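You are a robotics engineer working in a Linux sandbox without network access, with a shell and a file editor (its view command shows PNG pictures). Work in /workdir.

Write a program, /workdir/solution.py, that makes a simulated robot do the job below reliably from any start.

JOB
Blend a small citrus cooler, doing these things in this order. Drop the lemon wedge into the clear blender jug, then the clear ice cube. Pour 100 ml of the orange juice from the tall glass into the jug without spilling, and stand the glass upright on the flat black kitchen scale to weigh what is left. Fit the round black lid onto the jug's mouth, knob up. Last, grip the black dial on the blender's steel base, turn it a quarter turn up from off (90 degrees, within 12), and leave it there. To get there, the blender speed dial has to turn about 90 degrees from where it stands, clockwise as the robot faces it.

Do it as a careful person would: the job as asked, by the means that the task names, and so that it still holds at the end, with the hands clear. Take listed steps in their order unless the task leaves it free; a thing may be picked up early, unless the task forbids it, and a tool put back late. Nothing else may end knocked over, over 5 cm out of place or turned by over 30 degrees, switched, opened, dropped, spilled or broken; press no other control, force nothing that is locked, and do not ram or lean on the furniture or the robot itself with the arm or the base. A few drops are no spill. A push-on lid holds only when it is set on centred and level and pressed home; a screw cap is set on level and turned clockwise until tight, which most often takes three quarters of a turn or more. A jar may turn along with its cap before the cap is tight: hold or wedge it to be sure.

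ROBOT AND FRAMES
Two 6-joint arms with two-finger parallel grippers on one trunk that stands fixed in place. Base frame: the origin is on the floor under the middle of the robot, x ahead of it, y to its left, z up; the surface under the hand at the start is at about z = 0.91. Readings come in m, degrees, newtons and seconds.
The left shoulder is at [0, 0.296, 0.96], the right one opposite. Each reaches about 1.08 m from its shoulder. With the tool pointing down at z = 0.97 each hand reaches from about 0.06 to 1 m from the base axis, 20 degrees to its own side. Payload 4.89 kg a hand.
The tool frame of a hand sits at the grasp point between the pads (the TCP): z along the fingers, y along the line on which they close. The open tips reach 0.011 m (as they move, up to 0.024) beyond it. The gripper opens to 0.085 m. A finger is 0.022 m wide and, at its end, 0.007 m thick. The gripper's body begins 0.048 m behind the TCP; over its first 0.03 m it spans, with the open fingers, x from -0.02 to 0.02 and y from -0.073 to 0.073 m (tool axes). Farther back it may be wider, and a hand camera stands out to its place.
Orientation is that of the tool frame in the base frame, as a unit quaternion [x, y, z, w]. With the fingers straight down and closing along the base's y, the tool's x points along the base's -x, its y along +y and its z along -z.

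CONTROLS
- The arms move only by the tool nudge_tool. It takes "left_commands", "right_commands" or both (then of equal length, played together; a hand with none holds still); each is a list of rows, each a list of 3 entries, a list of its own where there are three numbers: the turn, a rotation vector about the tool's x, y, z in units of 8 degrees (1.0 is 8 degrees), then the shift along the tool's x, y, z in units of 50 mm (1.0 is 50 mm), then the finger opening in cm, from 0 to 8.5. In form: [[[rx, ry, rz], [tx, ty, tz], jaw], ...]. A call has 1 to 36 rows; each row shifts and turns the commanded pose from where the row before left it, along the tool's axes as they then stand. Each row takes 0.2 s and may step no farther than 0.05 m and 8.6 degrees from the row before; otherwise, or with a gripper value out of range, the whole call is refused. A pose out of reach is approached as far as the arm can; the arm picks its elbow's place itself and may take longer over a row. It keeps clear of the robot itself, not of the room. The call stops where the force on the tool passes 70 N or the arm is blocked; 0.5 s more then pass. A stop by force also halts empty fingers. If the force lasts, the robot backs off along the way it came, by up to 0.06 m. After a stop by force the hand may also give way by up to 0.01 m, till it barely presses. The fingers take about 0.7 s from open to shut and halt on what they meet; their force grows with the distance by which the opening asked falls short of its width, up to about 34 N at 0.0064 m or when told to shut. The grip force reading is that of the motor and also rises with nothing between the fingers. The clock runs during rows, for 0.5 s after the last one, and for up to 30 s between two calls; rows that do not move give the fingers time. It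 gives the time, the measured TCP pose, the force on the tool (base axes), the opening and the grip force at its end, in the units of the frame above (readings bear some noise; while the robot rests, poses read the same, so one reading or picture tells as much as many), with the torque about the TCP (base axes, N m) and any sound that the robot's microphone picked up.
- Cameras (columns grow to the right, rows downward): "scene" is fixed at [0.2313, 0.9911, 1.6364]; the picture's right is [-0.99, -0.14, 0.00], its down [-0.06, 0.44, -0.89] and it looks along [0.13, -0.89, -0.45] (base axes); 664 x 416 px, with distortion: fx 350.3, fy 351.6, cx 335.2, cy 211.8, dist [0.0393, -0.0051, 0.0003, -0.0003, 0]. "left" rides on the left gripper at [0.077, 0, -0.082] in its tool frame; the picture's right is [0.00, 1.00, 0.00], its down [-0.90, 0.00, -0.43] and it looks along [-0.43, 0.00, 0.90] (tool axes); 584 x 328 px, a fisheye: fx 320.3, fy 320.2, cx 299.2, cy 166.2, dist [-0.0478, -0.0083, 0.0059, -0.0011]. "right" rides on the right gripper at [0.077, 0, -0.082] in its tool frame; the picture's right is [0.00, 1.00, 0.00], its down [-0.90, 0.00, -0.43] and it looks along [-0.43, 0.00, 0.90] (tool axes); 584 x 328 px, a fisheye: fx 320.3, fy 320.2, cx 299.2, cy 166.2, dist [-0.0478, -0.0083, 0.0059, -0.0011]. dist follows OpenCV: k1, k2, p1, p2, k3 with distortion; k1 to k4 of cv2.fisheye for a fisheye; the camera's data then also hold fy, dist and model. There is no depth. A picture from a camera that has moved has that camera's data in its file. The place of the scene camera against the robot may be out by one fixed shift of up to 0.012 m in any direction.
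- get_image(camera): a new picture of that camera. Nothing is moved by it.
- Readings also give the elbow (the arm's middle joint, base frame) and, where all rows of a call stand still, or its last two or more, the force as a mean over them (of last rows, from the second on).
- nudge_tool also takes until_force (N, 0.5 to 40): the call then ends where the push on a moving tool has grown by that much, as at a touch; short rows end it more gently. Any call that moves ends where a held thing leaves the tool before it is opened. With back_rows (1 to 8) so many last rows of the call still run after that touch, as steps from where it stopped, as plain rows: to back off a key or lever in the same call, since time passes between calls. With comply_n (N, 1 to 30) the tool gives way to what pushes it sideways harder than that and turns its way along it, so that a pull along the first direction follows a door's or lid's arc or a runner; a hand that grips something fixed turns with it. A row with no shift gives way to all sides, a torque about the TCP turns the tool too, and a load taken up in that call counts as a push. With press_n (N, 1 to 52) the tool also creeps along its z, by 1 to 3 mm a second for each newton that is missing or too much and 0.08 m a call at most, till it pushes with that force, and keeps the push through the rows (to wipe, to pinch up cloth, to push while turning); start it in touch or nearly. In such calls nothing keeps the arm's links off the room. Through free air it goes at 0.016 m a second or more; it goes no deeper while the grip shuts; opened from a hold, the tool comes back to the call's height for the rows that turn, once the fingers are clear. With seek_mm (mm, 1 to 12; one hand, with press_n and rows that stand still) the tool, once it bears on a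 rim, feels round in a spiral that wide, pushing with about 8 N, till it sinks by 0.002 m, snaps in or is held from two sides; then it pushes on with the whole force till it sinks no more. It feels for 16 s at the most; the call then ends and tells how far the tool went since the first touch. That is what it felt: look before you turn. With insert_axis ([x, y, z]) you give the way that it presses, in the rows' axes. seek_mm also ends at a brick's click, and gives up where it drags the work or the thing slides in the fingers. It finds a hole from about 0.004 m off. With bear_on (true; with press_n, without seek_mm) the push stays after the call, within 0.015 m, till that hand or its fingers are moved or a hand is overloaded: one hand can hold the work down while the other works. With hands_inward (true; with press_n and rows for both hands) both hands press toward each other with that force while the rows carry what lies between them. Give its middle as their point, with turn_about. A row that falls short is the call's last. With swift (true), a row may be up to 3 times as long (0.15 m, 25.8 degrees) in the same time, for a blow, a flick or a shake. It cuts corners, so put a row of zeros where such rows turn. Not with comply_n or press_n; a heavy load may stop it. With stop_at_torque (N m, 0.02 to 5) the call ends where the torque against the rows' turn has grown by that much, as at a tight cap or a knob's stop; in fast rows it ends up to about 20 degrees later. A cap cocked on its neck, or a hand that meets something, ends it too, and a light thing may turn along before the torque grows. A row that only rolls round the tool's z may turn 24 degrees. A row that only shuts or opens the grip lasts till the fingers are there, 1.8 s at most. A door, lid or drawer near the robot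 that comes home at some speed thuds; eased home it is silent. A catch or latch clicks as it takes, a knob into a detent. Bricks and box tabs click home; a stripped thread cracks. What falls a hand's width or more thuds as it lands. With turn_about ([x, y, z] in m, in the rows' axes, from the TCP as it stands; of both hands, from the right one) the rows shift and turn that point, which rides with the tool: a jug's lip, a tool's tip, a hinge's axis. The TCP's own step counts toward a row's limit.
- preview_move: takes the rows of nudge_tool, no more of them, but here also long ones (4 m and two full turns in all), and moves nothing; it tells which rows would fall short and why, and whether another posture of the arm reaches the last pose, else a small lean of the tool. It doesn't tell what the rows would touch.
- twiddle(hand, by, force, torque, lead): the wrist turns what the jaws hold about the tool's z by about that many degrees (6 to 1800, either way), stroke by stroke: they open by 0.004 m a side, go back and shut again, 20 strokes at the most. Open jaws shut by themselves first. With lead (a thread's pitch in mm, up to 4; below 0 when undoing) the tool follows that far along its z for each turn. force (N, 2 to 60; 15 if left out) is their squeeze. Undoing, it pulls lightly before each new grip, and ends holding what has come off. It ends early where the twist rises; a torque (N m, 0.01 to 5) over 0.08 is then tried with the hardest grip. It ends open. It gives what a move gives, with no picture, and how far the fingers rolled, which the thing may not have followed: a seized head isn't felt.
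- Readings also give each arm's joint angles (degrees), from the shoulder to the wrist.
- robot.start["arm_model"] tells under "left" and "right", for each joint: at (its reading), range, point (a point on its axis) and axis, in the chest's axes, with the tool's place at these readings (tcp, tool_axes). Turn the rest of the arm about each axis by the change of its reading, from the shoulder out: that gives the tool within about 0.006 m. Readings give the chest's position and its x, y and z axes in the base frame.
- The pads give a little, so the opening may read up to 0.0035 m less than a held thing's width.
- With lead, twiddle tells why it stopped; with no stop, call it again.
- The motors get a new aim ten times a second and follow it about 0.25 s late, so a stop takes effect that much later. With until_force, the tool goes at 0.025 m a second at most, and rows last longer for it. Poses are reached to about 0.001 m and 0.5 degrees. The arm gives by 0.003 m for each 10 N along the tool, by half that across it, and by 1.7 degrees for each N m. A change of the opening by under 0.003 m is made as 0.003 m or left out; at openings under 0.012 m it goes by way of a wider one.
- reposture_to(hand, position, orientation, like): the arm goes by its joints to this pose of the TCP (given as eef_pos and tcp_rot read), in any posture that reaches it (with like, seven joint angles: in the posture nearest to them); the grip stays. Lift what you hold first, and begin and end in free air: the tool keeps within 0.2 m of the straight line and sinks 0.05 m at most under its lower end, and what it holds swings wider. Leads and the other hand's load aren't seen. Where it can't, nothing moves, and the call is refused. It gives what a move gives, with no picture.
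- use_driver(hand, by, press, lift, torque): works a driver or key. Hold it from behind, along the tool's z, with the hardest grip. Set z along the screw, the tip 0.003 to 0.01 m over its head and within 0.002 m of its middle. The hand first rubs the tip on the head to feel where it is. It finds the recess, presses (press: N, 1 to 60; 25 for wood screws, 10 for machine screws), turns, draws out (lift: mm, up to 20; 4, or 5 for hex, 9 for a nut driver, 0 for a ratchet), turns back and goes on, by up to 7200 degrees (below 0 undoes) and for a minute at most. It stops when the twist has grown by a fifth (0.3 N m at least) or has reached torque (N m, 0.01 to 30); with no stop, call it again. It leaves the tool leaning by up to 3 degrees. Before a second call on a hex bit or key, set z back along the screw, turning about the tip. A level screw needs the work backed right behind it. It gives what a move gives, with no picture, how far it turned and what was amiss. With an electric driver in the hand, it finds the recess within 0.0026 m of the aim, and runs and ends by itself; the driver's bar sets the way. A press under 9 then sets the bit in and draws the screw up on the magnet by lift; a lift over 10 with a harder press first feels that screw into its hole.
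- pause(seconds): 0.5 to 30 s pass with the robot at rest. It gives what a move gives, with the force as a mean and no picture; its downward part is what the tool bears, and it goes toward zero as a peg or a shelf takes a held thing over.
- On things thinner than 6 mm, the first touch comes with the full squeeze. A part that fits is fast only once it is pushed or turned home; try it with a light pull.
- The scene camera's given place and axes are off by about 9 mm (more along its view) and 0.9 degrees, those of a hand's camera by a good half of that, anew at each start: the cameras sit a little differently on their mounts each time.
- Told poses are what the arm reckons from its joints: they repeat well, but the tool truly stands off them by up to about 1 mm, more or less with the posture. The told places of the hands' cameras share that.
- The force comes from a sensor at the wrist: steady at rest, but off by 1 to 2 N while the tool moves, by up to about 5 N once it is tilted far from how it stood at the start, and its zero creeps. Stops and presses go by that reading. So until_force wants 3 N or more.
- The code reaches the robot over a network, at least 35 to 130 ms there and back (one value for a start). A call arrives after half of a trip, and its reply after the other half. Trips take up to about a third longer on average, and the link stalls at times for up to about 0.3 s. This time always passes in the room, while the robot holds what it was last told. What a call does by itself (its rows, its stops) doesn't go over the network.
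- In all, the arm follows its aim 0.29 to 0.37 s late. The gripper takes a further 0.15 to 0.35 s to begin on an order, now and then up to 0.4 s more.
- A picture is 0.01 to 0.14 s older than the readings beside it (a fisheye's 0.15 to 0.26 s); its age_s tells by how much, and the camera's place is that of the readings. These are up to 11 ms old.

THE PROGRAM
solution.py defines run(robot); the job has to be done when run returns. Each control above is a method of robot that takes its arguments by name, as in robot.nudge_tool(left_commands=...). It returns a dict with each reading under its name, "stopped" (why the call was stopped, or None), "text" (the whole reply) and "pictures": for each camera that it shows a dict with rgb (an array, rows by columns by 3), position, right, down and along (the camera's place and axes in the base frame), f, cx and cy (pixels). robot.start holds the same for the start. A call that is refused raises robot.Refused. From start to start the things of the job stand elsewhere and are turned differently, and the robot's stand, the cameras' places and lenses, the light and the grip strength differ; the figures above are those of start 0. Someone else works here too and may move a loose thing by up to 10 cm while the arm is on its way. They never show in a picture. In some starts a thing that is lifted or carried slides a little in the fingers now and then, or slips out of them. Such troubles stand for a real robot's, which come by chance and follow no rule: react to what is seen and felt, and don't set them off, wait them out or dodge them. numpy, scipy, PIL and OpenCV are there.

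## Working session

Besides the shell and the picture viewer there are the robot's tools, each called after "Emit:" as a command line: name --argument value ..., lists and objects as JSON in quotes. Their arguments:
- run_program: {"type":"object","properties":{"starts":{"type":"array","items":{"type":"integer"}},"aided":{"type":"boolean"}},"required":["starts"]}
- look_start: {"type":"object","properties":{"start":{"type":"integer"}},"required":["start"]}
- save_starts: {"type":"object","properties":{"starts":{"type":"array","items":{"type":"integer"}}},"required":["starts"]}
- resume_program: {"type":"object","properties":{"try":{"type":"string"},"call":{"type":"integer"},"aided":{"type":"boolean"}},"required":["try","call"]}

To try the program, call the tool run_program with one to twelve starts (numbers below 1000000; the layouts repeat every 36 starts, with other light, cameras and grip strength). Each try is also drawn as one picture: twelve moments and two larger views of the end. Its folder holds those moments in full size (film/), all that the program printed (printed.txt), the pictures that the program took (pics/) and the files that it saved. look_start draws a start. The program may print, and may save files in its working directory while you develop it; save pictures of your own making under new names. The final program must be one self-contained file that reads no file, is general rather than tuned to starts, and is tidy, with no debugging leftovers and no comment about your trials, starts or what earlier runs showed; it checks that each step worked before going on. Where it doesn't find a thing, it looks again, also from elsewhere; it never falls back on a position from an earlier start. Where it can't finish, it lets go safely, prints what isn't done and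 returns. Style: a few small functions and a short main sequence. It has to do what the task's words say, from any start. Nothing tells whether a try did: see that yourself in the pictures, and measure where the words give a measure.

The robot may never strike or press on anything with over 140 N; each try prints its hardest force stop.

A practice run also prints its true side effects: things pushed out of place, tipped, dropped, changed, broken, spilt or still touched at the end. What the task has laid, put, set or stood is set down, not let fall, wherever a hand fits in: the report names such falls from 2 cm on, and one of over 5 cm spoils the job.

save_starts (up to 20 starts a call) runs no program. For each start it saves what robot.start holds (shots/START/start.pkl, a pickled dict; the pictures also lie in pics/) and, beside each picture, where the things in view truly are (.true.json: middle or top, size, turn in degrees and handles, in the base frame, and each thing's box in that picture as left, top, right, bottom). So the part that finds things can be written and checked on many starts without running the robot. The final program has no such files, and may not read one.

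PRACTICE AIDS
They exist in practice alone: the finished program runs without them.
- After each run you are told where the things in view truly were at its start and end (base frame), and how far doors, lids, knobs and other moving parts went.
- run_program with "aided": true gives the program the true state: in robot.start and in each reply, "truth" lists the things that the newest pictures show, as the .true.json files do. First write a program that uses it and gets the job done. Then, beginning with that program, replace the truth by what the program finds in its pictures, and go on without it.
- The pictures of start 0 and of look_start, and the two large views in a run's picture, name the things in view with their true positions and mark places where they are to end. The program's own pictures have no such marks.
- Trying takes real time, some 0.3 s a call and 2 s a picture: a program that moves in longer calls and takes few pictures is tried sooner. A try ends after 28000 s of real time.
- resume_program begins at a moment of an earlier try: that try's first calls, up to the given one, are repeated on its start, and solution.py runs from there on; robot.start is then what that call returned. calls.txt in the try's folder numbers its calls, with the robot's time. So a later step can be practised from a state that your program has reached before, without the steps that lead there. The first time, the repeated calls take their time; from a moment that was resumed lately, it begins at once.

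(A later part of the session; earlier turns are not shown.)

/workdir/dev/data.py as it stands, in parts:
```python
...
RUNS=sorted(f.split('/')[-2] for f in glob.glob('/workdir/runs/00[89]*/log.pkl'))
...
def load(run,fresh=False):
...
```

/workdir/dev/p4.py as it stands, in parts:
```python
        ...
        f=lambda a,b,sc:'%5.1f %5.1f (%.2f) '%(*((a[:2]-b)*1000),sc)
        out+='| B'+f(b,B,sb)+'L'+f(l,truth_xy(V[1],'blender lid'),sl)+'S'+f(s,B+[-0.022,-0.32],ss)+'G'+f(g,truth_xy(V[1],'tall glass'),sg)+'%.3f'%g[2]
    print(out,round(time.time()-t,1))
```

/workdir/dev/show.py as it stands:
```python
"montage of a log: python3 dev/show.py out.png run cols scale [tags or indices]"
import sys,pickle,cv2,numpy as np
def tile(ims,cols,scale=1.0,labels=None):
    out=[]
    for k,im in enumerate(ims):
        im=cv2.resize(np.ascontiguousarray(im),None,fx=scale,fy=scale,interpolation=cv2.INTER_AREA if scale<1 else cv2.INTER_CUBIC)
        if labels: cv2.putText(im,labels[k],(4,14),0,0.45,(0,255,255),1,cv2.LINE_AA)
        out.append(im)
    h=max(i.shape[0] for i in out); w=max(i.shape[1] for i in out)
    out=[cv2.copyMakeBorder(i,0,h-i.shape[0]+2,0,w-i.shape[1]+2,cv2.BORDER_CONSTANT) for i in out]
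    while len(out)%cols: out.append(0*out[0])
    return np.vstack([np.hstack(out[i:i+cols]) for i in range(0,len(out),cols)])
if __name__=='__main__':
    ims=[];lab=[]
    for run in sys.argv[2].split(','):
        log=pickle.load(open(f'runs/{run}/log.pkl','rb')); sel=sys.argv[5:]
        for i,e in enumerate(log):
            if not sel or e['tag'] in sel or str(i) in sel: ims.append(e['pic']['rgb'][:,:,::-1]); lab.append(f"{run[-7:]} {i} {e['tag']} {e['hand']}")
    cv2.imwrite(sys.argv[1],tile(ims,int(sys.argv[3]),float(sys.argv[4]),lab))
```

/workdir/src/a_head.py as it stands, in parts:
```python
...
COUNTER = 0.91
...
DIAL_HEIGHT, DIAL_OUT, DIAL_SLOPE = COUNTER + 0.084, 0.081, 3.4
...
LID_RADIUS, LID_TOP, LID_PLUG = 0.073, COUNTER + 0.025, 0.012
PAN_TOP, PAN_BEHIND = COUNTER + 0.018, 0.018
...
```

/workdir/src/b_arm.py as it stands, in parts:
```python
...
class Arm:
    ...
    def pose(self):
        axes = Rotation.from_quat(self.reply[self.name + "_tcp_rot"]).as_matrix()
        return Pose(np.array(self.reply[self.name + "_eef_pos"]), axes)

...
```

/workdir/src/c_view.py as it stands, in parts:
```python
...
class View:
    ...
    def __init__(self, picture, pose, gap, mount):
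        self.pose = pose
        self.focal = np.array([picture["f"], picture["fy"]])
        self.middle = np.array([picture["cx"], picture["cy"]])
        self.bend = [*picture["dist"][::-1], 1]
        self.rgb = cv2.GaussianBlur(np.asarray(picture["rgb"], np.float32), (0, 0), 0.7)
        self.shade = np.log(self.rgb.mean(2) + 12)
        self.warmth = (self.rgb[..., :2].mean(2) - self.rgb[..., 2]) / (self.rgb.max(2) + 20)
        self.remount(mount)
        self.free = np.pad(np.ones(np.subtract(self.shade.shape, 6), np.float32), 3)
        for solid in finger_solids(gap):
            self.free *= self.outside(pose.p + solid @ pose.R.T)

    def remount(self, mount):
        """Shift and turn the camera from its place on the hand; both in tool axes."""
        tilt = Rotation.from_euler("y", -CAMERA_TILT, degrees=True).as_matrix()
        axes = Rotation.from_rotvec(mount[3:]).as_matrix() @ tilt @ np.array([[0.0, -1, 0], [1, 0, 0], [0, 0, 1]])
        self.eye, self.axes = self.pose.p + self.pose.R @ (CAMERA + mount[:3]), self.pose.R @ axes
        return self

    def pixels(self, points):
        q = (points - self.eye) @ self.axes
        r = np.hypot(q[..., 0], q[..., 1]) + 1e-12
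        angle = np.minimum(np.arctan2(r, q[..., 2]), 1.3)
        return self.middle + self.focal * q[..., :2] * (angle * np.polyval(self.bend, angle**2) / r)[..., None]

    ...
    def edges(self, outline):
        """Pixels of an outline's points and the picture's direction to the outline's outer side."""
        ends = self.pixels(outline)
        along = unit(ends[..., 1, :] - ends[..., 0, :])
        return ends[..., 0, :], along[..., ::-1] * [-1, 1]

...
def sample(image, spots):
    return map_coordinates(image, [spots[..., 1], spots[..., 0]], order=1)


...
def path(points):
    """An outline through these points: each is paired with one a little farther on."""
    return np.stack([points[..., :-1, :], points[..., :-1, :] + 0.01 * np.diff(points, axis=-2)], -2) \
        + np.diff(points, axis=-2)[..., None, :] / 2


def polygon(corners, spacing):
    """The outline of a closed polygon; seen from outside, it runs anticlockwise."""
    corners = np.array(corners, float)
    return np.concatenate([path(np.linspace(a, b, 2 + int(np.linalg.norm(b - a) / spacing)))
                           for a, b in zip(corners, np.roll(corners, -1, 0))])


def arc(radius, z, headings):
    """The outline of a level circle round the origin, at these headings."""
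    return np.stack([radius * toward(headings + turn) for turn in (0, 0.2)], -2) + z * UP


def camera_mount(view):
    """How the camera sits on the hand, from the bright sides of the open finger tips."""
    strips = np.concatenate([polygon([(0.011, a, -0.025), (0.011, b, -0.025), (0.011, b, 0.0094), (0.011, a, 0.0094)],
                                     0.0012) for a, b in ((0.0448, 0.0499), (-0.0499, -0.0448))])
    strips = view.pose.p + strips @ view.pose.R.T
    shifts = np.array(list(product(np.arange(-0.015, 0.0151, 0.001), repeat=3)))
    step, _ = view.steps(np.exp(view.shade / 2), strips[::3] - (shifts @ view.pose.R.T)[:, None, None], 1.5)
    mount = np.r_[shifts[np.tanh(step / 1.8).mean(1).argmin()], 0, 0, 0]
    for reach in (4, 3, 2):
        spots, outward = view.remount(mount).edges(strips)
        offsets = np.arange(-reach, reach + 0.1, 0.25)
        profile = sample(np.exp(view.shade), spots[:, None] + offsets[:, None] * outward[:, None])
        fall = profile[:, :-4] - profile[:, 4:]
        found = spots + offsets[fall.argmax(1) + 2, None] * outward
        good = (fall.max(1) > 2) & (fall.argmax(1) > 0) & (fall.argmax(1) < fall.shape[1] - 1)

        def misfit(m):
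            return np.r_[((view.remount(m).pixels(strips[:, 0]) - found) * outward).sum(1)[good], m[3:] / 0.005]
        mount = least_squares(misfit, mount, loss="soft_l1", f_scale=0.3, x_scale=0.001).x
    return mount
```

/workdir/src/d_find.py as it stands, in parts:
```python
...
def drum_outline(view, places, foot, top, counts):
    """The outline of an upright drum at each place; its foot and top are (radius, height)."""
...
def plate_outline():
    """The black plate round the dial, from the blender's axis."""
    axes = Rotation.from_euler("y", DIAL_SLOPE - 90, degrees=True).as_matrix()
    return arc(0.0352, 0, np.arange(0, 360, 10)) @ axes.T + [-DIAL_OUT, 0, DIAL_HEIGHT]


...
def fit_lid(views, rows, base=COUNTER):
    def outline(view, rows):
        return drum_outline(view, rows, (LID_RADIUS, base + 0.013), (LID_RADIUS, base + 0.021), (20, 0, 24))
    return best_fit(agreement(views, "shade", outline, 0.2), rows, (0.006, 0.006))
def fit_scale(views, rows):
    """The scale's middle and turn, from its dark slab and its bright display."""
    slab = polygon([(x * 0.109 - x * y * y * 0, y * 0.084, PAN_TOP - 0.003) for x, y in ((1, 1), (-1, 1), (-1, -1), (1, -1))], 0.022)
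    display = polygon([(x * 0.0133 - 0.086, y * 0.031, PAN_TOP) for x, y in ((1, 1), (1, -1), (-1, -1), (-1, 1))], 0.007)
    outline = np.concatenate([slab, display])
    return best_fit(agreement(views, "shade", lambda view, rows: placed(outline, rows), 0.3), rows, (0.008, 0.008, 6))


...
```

```bash
cd /workdir/dev && cat > p5.py <<'EOF'
from data import *
from scipy.sparse import lil_matrix
names='dcx dcy sx sy0 sy1 sz0 sz1 lr lz0 lz1 pr px pz dx dhx dhy cr cz'.split()
G0=np.array([0,0,0.011,0.0448,0.0499,-0.025,0.0094,0.073,0.013,0.021,0.0352,0.081,0.084,-0.086,0.0133,0.031,0.052,0.15])
def model(kind,v,G):
    g=dict(zip(names,G))
    if kind=='strip':
        S=[]
        for a,b in ((g['sy0'],g['sy1']),(-g['sy1'],-g['sy0'])):
            c=np.array([(g['sx'],a,g['sz0']),(g['sx'],b,g['sz0']),(g['sx'],b,g['sz1']),(g['sx'],a,g['sz1'])])
            S+=[path(np.linspace(p,q,n)) for p,q,n in zip(c,np.roll(c,-1,0),(5,14,5,14))]
        return v.pose.p+np.concatenate(S)@v.pose.R.T
    if kind=='lid': return drum_outline(v,np.array([v.T['blender lid']['centre'][:2]]),(g['lr'],COUNTER+g['lz0']),(g['lr'],COUNTER+g['lz1']),(14,0,18))[0]
    if kind=='plate': return arc(g['pr'],0,np.arange(-100,101,10))@Rotation.from_euler("y",DIAL_SLOPE-90,degrees=True).as_matrix().T+[-g['px'],0,COUNTER+g['pz']]+v.B
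    if kind=='collar': return drum_outline(v,v.B[None,:2],(g['cr'],COUNTER+g['cz']),(g['cr'],COUNTER+0.17),(10,0,0))[0]
    if kind=='disp':
        c=np.array([(x*g['dhx']+g['dx']-0.022,y*g['dhy']-0.32,PAN_TOP) for x,y in ((1,1),(1,-1),(-1,-1),(-1,1))])+v.B
        return np.concatenate([path(np.linspace(p,q,n)) for p,q,n in zip(c,np.roll(c,-1,0),(6,3,6,3))])
def find(v,o,sign,reach,thr):
    s,n=v.edges(o); off=np.arange(-reach,reach+.1,.125); pr=sample(np.exp(v.shade),s[:,None]+off[:,None]*n[:,None])*sign
    d=pr[:,8:]-pr[:,:-8]; k=d.argmax(1); return s+off[k+4,None]*n,n,(d.max(1)>thr)&(k>0)&(k<d.shape[1]-1)
obs=[];M=[]
for run in RUNS:
    V=load(run)
    if len(V)<10: continue
    for h in('left','right'):
        W=[v for v in V if v.hand==h and v.gap>0.084 and v.tag in('start','home','search','close_ice','close_lemon','lid','dial','glass')]
        M.append(W[0].mount)
        for j,v in enumerate(W):
            v.mid0=v.middle.copy()
            for kind in('strip','lid','plate','disp','collar'):
                if kind=='strip' and j>2: continue
                if kind=='lid' and v.tag=='dial': continue
                o=model(kind,v,G0); e,n,ok=find(v,o,-1 if kind=='strip' else 1,3.5,2 if kind=='strip' else 6)
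                if kind!='strip': ok&=sample(v.free,e)>0.9
                if ok.mean()>0.6: obs.append((len(M)-1,v,kind,e,n,ok))
print(len(obs)); nG=len(G0)
def res(x):
    G=x[:nG]; out=[]
    for k,v,kind,e,n,ok in obs:
        v.remount(x[nG+6*k:nG+6*k+6]); v.middle=v.mid0+G[:2]
        out.append(((v.pixels(model(kind,v,G)[:,0])-e)*n).sum(1)[ok])
    return np.concatenate(out+[(x[nG:].reshape(-1,6)/[.005,.005,.005,.005,.005,.005]).ravel()*0.5])
x=np.r_[G0,np.ravel(M)]; m=len(res(x)); J=lil_matrix((m,len(x))); i=0
for k,v,kind,e,n,ok in obs:
    J[i:i+ok.sum(),:nG]=1; J[i:i+ok.sum(),nG+6*k:nG+6*k+6]=1; i+=ok.sum()
for k in range(len(x)-nG): J[i+k,nG+k]=1
sc=np.full(len(x),0.001); sc[:2]=1
r=least_squares(res,x,jac_sparsity=J,loss='soft_l1',f_scale=0.4,x_scale=sc,max_nfev=12)
print(dict(zip(names,r.x[:nG].round(4).tolist()))); X=r.x[nG:].reshape(-1,6)*[1000,1000,1000,57.3,57.3,57.3]; X0=np.array(M)*[1000,1000,1000,57.3,57.3,57.3]
print('mean',X.mean(0),'sd',X.std(0)); print('diff',(X-X0).mean(0),(X-X0).std(0),np.median(np.abs(r.fun)))
pickle.dump(r.x,open('joint.pkl','wb'))
EOF
time python3 p5.py
```

```text
460
{'dcx': -0.4655, 'dcy': -0.3389, 'sx': 0.0115, 'sy0': 0.0439, 'sy1': 0.0491, 'sz0': -0.026, 'sz1': 0.0081, 'lr': 0.0728, 'lz0': 0.0123, 'lz1': 0.0218, 'pr': 0.0364, 'px': 0.078, 'pz': 0.0832, 'dx': -0.0856, 'dhx': 0.0126, 'dhy': 0.0304, 'cr': 0.0516, 'cz': 0.1498}
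mean [ 0.0595  0.5252  0.4684  0.0309 -0.0645 -0.0688] sd [3.3241 2.5581 5.6408 0.349  0.3397 0.3045]
diff [-0.7297 -0.0931  0.0236  0.0309  0.1279  0.0353] [0.1952 0.3042 0.1837 0.0939 0.1355 0.12  ] 0.26867270027872203
real	0m23.405s
user	0m24.009s
sys	0m0.875s
```

```bash
cd /workdir/dev && python3 - <<'EOF'
s=open('../src/c_view.py').read()
s=s.replace('np.array([picture["cx"], picture["cy"]])','np.array([picture["cx"], picture["cy"]]) - 0.5')
a=s.index("    strips = np.concatenate([polygon("); b=s.index("    strips = view.pose.p")
s=s[:a]+'''    strips = np.concatenate([polygon([(0.0115, a, -0.026), (0.0115, b, -0.026), (0.0115, b, 0.0081), (0.0115, a, 0.0081)],
                                     0.0012) for a, b in ((0.0439, 0.0491), (-0.0491, -0.0439))])
'''+s[b:]
open('../src/c_view.py','w').write(s)
s=open('../src/d_find.py').read()
s=s.replace("arc(0.0352, 0, np.arange(0, 360, 10)) @ axes.T + [-DIAL_OUT, 0, DIAL_HEIGHT]","arc(0.0362, 0, np.arange(0, 360, 10)) @ axes.T + [-0.0785, 0, DIAL_HEIGHT - 0.0005]")
s=s.replace("(LID_RADIUS, base + 0.013), (LID_RADIUS, base + 0.021)","(LID_RADIUS, base + 0.0123), (LID_RADIUS, base + 0.0218)")
s=s.replace("x * 0.109 - x * y * y * 0,","x * 0.109,").replace("(x * 0.0133 - 0.086, y * 0.031, PAN_TOP)","(x * 0.0126 - 0.0856, y * 0.0304, PAN_TOP)")
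open('../src/d_find.py','w').write(s)
EOF
cat > p6.py <<'EOF'
from data import *
ims=[];lab=[]
for run in RUNS:
    V=load(run,True)
    if len(V)<10: continue
    P=np.array(V[8].T['ice cube']['centre']); W=[]
    for v in V[:18]:
        uv=v.pixels(P); 
        if sample(v.free,uv[None])[0]>0.9 and v.tag not in('held','dropped','start'): W.append((v.tag!='home' and v.tag!='search',np.linalg.norm(v.eye-P),v))
    a=sorted([w for w in W if not w[0]],key=lambda w:w[1])[:5]; b=[w for w in W if w[2].tag in('close_ice','hover_ice')]
    for w in a+[None]*(5-len(a))+b+[None]*(3-len(b)):
        if w is None: ims.append(np.zeros((100,100,3),np.uint8)); lab.append(''); continue
        v=w[2]; uv=v.pixels(P); r=int(0.04*320/w[1]); c=cv2.getRectSubPix(v.raw[:,:,::-1].copy(),(2*r,2*r),tuple(uv.astype(float)))
        ims.append(cv2.resize(c,(100,100),interpolation=cv2.INTER_CUBIC)); lab.append('%s %d'%(run[9:],v.i))
cv2.imwrite('v.png',tile(ims,16,1.15,lab))
EOF
python3 p6.py
```

```text
(no output)
```

View /workdir/dev/v.png

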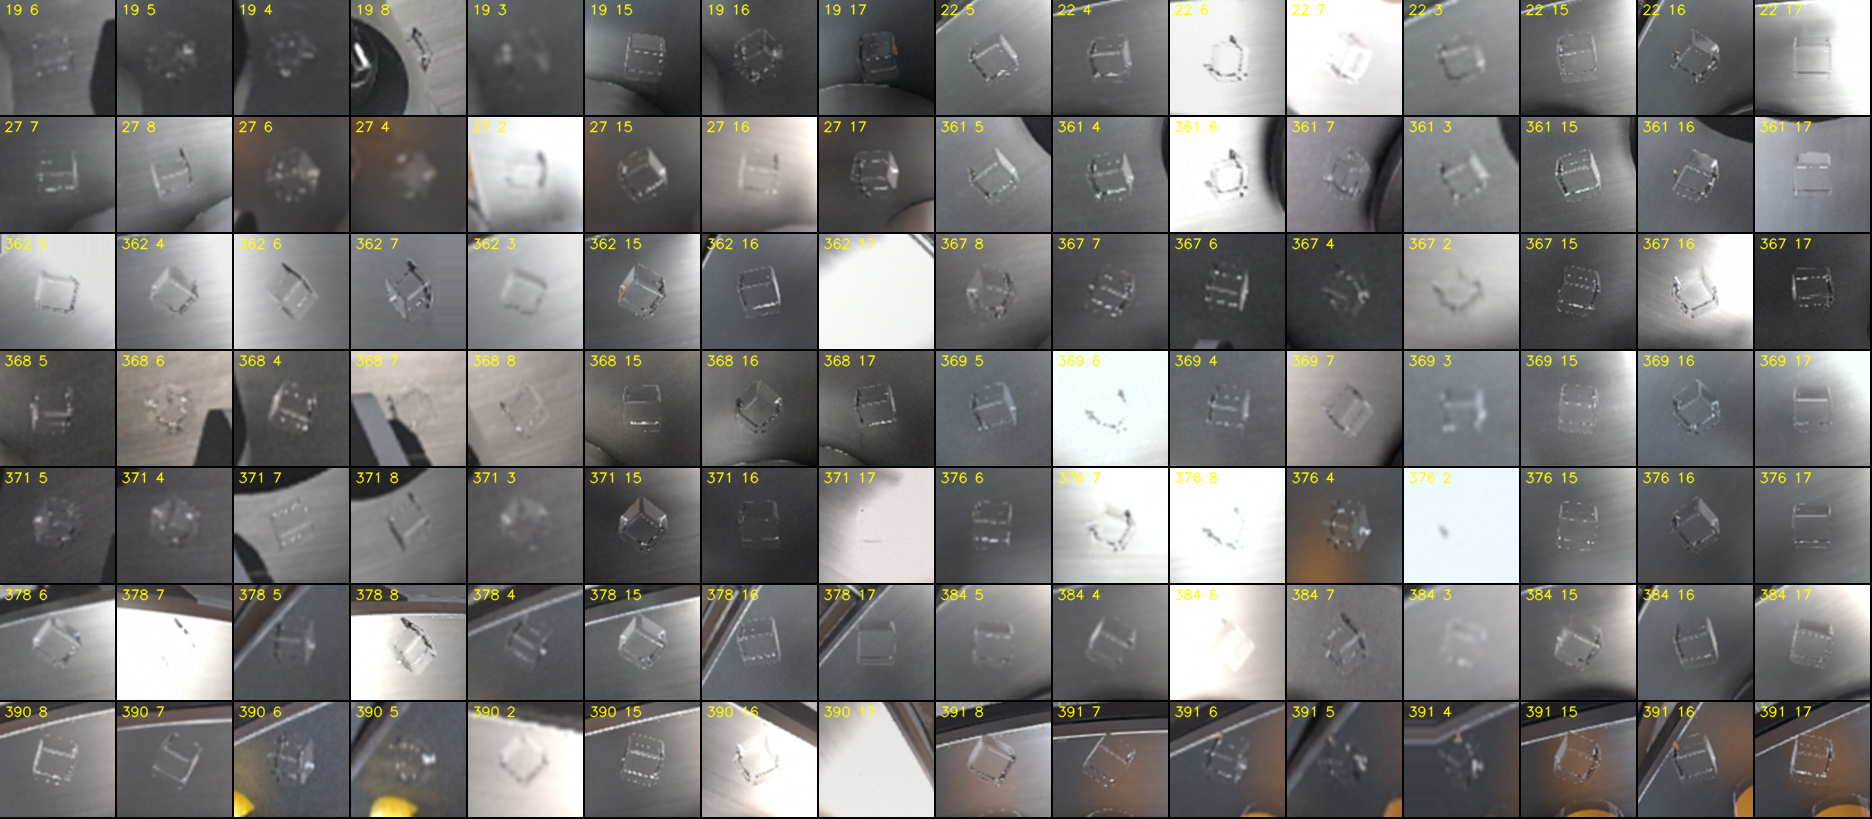

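```bash
cd /workdir && ls && wc -l src/*.py dev/*.py && cat src/a_head.py src/b_arm.py
```

```text
dev
pics
runs
shots
solution.py
src
start0
   90 src/a_head.py
  215 src/b_arm.py
  113 src/c_view.py
   92 src/d_find.py
   44 dev/base.py
   29 dev/cam.py
   23 dev/data.py
   15 dev/e1.py
   27 dev/e2.py
   27 dev/e3.py
   46 dev/e4.py
   15 dev/f1.py
   49 dev/f2.py
   20 dev/f3.py
   22 dev/g1.py
  128 dev/g2.py
   44 dev/kin.py
   35 dev/mock.py
   14 dev/mont.py
   21 dev/o.py
    8 dev/p1.py
   10 dev/p2.py
   22 dev/p3.py
   15 dev/p4.py
   52 dev/p5.py
   15 dev/p6.py
    7 dev/poses.py
   19 dev/show.py
    6 dev/t1.py
   15 dev/t2.py
   10 dev/tab.py
   16 dev/tab2.py
 1264 total
"""Blend a citrus cooler: lemon, ice, 100 ml of juice, glass on the scale, lid, dial.

Things are found by fitting their outlines to the hand cameras' pictures. Moves are
checked against a simple model of the arms and of what stands on the counter.
Lengths are in metres and angles in degrees; places are in the base frame.
"""
from collections import namedtuple
from itertools import product

import cv2
import numpy as np
from scipy.ndimage import map_coordinates
from scipy.optimize import least_squares
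from scipy.sparse.csgraph import dijkstra
from scipy.spatial.distance import cdist
from scipy.spatial.transform import Rotation

COUNTER = 0.91
UP = np.array([0.0, 0.0, 1.0])

# Sizes of the things of the job; heights are above the floor.
JUG_RADIUS, JUG_TOP = 0.068, COUNTER + 0.355
DIAL_HEIGHT, DIAL_OUT, DIAL_SLOPE = COUNTER + 0.084, 0.081, 3.4
GLASS_RADIUS, GLASS_HEIGHT = 0.032, 0.15
LID_RADIUS, LID_TOP, LID_PLUG = 0.073, COUNTER + 0.025, 0.012
PAN_TOP, PAN_BEHIND = COUNTER + 0.018, 0.018
ICE_SIDE = 0.025

Pose = namedtuple("Pose", "p R")


class Trouble(Exception):
    """A step did not go as it should."""


def unit(v):
    return v / (np.linalg.norm(v, axis=-1, keepdims=True) + 1e-12)


def toward(heading):
    """The level direction with this heading."""
    a = np.radians(heading)
    return np.stack([np.cos(a), np.sin(a), 0 * a], -1)


def heading_of(v):
    return np.degrees(np.arctan2(v[1], v[0]))


def at(xy, z):
    return np.array([xy[0], xy[1], z])


def level_hand(heading, pitch=0.0, roll=0.0):
    """Tool axes for fingers that point along a heading, with the camera on top."""
    forward = Rotation.from_euler("ZYX", [heading, pitch, roll], degrees=True).as_matrix()
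    return forward @ np.array([[0.0, 0, 1], [0, -1, 0], [1, 0, 0]])


def hanging_hand(heading, lean=0.0, cant=0.0):
    """Tool axes for fingers that point down, the camera behind; they lean along the heading and cant across it."""
    return level_hand(heading, 90 - lean, 180) @ Rotation.from_euler("x", cant, degrees=True).as_matrix()


def backed(pose, distance):
    return Pose(pose.p - distance * pose.R[:, 2], pose.R)


def raised(pose, height):
    return Pose(pose.p + height * UP, pose.R)


def between(a, b, shares):
    """Poses at these shares of the way from a to b."""
    turn = Rotation.from_matrix(a.R.T @ b.R).as_rotvec()
    turns = Rotation.from_rotvec(shares[:, None] * turn).as_matrix()
    return [Pose(a.p + k * (b.p - a.p), a.R @ r) for k, r in zip(shares, turns)]


def line(a, b, speed=0.2, spin=38.0, ease=False):
    """Poses from a to b, one for each row of 0.2 s."""
    angle = np.degrees(Rotation.from_matrix(a.R.T @ b.R).magnitude())
    seconds = max(np.linalg.norm(b.p - a.p) / speed, angle / spin)
    count = int(np.ceil(5 * seconds * (1.5 if ease else 1))) + (2 if ease else 0)
    s = np.linspace(0, 1, max(count, 1) + 1)[1:]
    return between(a, b, s * s * (3 - 2 * s) if ease else s)


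def chain(poses, **pace):
    return [pose for a, b in zip(poses, poses[1:]) for pose in line(a, b, **pace)]


# ---------------------------------------------------------------- arms

CAMERA = np.array([0.077, 0.0, -0.082])
CAMERA_TILT = 25.5
OPEN = 0.085
NO_LOAD = np.zeros((0, 4))


def tip_reach(gap):
    """How far the finger tips stand beyond the TCP at this opening."""
    return 0.024 - 0.013 * (gap / OPEN) ** 2.5


def hand_balls(gap):
    """Balls (x, y, z, radius) in tool axes that cover the gripper and its camera."""
    tip, half = tip_reach(gap), gap / 2
    finger = [(x, half + 0.005, tip - z, 0.007) for x in (-0.006, 0.006) for z in (0.006, 0.018, 0.03)]
    finger += [(0, half + 0.012, tip - 0.046, 0.017), (0, 0.035 + 0.23 * gap, -0.058, 0.021),
               (0, 0.043, -0.082, 0.023)]
    body = [(0, 0, -0.08, 0.032), (0, 0, -0.115, 0.043), (0, 0, -0.155, 0.045), (0, 0, -0.2, 0.045),
            (0, 0, -0.26, 0.044), (0.082, 0, -0.092, 0.032), (0.055, 0, -0.125, 0.025)]
    return np.array(finger + [(x, -y, z, r) for x, y, z, r in finger] + body)


def block(xy, radius, top, half=(0.0, 0.0), bottom=0.0):
    """An upright obstacle: a rectangle of these half sides, grown by the radius."""
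    return [xy[0], xy[1], half[0], half[1], radius, bottom, top]


def distance_to(blocks, points):
    """The distance from each point to the nearest block; below zero inside one."""
    b, p = np.array(blocks), points[..., None, :]
    side = np.linalg.norm(np.maximum(np.abs(p[..., :2] - b[:, :2]) - b[:, 2:4], 0), axis=-1) - b[:, 4]
    over = np.maximum(p[..., 2] - b[:, 6], b[:, 5] - p[..., 2])
    outside = np.hypot(np.maximum(side, 0), np.maximum(over, 0))
    return (outside + np.minimum(np.maximum(side, over), 0)).min(-1)


class Arm:
    """One arm with its gripper and camera."""

    def __init__(self, robot, name):
        self.robot, self.name = robot, name
        self.side = 1 if name == "left" else -1
        self.reply = robot.start
        self.shoulder = np.add(robot.start["chest position"], robot.start["arm_model"][name]["point"][0])
        self.opening = OPEN
        self.load = NO_LOAD
        self.flipped = False  # the wrist's posture for a level hand
        self.mount = np.zeros(6)
        self.other = None

    @property
    def pose(self):
        axes = Rotation.from_quat(self.reply[self.name + "_tcp_rot"]).as_matrix()
        return Pose(np.array(self.reply[self.name + "_eef_pos"]), axes)

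    @property
    def gap(self):
        return self.reply[self.name + "_finger_gap"]

    @property
    def home(self):
        """A pose in front of the counter that overlooks it and leaves room for the other arm."""
        if self.flipped:
            return Pose(np.array([0.33, -0.17, 1.25]), level_hand(0))
        if self.side > 0:
            return Pose(np.array([0.32, 0.36, 1.34]), hanging_hand(-25, 12))
        return Pose(np.array([0.29, -0.15, 1.34]), hanging_hand(10, 12))

    def heading_to(self, place):
        """The heading of the arm's plane when the hand is over this place."""
        d = place[:2] - self.shoulder[:2]
        return heading_of(d) + self.side * np.degrees(np.arcsin(min(0.134 / np.linalg.norm(d), 1)))

    def skeleton(self, p, R):
        """Elbow and wrist joints for these tool poses, and whether the joints can take them."""
        z = R[:, :, 2]
        wrist3 = p - 0.242 * z
        d = wrist3 - self.shoulder
        span = np.hypot(d[:, 0], d[:, 1])
        plane = np.degrees(np.arctan2(d[:, 1], d[:, 0]) + self.side * np.arcsin(np.minimum(0.134 / span, 1)))
        across = toward(plane + 90)
        link = unit(np.cross(z, across)) * (-1 if self.flipped else 1)
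        wrist2 = wrist3 - 0.1 * link
        wrist1 = wrist2 + 0.127 * self.side * across
        out, high = ((wrist1 - self.shoulder) * toward(plane)).sum(1), wrist1[:, 2] - self.shoulder[2]
        reach = np.hypot(out, high)
        rise = np.arctan2(high, out) + np.arccos(np.clip((0.425**2 + reach**2 - 0.392**2) / (0.85 * reach), -1, 1))
        elbow = self.shoulder + 0.425 * (np.cos(rise)[:, None] * toward(plane) + np.sin(rise)[:, None] * UP)
        unwound = (R[:, :, 0] * link).sum(1) < np.cos(np.radians(18))
        able = (span > 0.17) & (reach < 0.8) & (reach > 0.17) & unwound & (np.abs((z * across).sum(1)) < 0.96)
        return elbow - 0.138 * self.side * across, elbow, wrist1, wrist2, wrist3, able

    def balls(self, poses, gap):
        """Centres and radii of balls that cover the arm at each pose, and which poses it can take."""
        p, R = np.array([q.p for q in poses]), np.array([q.R for q in poses])
        housing, elbow, wrist1, wrist2, wrist3, able = self.skeleton(p, R)
        hand = np.vstack([hand_balls(gap), self.load])
        links = [(a + s * (b - a), radius) for a, b, steps, radius in [
            (housing, self.shoulder + housing - elbow, (0, 0.2, 0.4), 0.066),
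            (elbow, wrist1, np.linspace(0, 0.9, 10), 0.042),
            (wrist1, wrist2, (-0.15, 0.25, 0.65), 0.042),
            (wrist2, wrist3, (-0.2, 0.25, 0.65), 0.042)] for s in steps]
        centres, radii = zip(*links)
        centres = np.concatenate([p[:, None] + hand[:, :3] @ R.transpose(0, 2, 1), np.stack(centres, 1)], 1)
        return centres, np.r_[hand[:, 3], radii], able

    def clearance(self, poses, blocks, gap=None):
        """The free room round the arm at each pose; -1 where it cannot take the pose."""
        centres, radii, able = self.balls(poses, self.gap if gap is None else gap)
        others, sizes, _ = self.other.balls([self.other.pose], OPEN)
        big = sizes > 0.015
        apart = (np.linalg.norm(centres[:, :, None] - others[0, big], axis=-1) - sizes[big]).min(-1) - 0.02
        room = np.minimum(distance_to(blocks, centres), apart) - radii
        return np.where(able, room.min(1), -1.0)

    def follow(self, poses, **options):
        """Play the poses as rows; gives the reason if the robot stopped on the way."""
        for first in range(0, len(poses), 36):
            rows, last = [], self.pose
            for pose in poses[first:first + 36]:
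                turn = Rotation.from_matrix(last.R.T @ pose.R).as_rotvec(degrees=True)
                shift = last.R.T @ (pose.p - last.p)
                rows.append([(turn / 8).tolist(), (shift / 0.05).tolist(), 100 * self.opening])
                last = pose
            self.reply = self.robot.nudge_tool(**{self.name + "_commands": rows}, **options)
            if self.reply["stopped"]:
                return self.reply["stopped"]
        return None

    def move(self, poses):
        """Play the poses and make sure that the hand got to the last one."""
        stopped = self.follow(poses)
        if stopped or np.linalg.norm(self.pose.p - poses[-1].p) > 0.008:
            raise Trouble(f"the {self.name} hand did not get where it was sent ({stopped})")

    def go(self, goal, **pace):
        self.move(line(self.pose, goal, **pace))

    def feel(self, goal, force):
        """Creep toward the goal; tells whether the hand met something first."""
        return bool(self.follow(line(self.pose, goal), until_force=force))

    def jaws(self, opening):
        self.opening = opening
        self.reply = self.robot.nudge_tool(**{self.name + "_commands": [[[0, 0, 0], [0, 0, 0], 100 * opening]]})

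    def waypoints(self, goal, count):
        """Poses that a route to the goal may pass: behind and above its ends, and strewn between them."""
        ends = [self.pose, goal, self.home]
        poses = ends + [step(end, d) for end in ends[:2] for step in (backed, raised) for d in (0.03, 0.08, 0.16)]
        rng = np.random.default_rng(0)
        for _ in range(count):
            a, b = (ends[i] for i in rng.choice(3, 2, replace=False, p=[0.4, 0.4, 0.2]))
            along, turned = np.clip(rng.uniform(-0.3, 1.3) + rng.normal(0, [0, 0.5]), 0, 1)
            aside = rng.uniform([-0.14, -0.1, -0.03], [0.05, 0.1, 0.16]) * rng.uniform(0.3, 1)
            tilt = Rotation.from_rotvec(rng.normal(0, 0.1, 3) * (not self.flipped)).as_matrix()
            poses.append(Pose(a.p + along * (b.p - a.p) + aside, between(a, b, np.array([turned]))[0].R @ tilt))
        return poses

    def route(self, goal, blocks, margin, count):
        """The shortest way over the waypoints that keeps the margin from the blocks, or None."""
        gap, nodes = max(self.gap, self.opening), self.waypoints(goal, count)
        ends = list(zip(nodes[:2], self.clearance(nodes[:2], blocks, gap)))

        def clear(poses):
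            points = np.array([pose.p for pose in poses])
            near = [max(room, -0.03) + 0.15 * np.linalg.norm(points - end.p, axis=1) for end, room in ends]
            return self.clearance(poses, blocks, gap) > np.minimum(np.minimum(*near) - 0.003, margin)

        nodes = nodes[:2] + [node for node, free in zip(nodes[2:], clear(nodes[2:])) if free][:400]
        p, R = np.array([q.p for q in nodes]), np.array([q.R.ravel() for q in nodes])
        length, passed = cdist(p, p) + 0.1 * cdist(R, R), set()
        cost = 0.02 + length + length**2 * count / 200
        for _ in range(400):
            before, way = dijkstra(cost, indices=1, return_predecessors=True)[1], [0]
            while way[-1] != 1 and before[0] >= 0:
                way.append(before[way[-1]])
            for i, j in set(zip(way, way[1:])) - passed:
                passed.add((i, j))
                if not clear(line(nodes[i], nodes[j], speed=0.07, spin=20)).all():
                    cost[i, j] = cost[j, i] = np.inf
            if np.isfinite(cost[way[:-1], way[1:]]).all():
                return [nodes[i] for i in way] if len(way) > 1 else None
        return None

    def travel(self, goal, blocks, speed=0.2, **pace):
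        """Go to the goal by a route that keeps clear of the blocks; slowly if it is narrow."""
        if abs(self.opening - self.gap) > 0.005 and self.opening > 0:
            self.jaws(self.opening)
        for margin, count in ((0.03, 0), (0.025, 200), (0.015, 600), (0.008, 1500)):
            way = self.route(goal, blocks, margin, count)
            if way:
                return self.move(chain(way, speed=min(speed, 8 * margin), **pace))
        raise Trouble(f"there is no clear way for the {self.name} hand")

    def flip(self):
        """Change the wrist over to the posture that holds the hand level."""
        self.flipped = True
        axes = Rotation.from_matrix(self.home.R).as_quat().tolist()
        self.reply = self.robot.reposture_to(hand=self.name, position=self.home.p.tolist(), orientation=axes,
                                             like=[45, -20, 0, 115, 0, -135, 0])

    def look(self):
        picture = self.robot.get_image(camera=self.name)["pictures"][self.name]
        return View(picture, self.pose, self.gap, self.mount)


def viewpoint(target, heading, pitch, distance):
    """The pose of a hanging hand whose camera looks at the target from this side and distance."""
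    axes = hanging_hand(heading, 90 - CAMERA_TILT - pitch)
    return Pose(target - distance * level_hand(heading, pitch)[:, 2] - axes @ CAMERA, axes)
```

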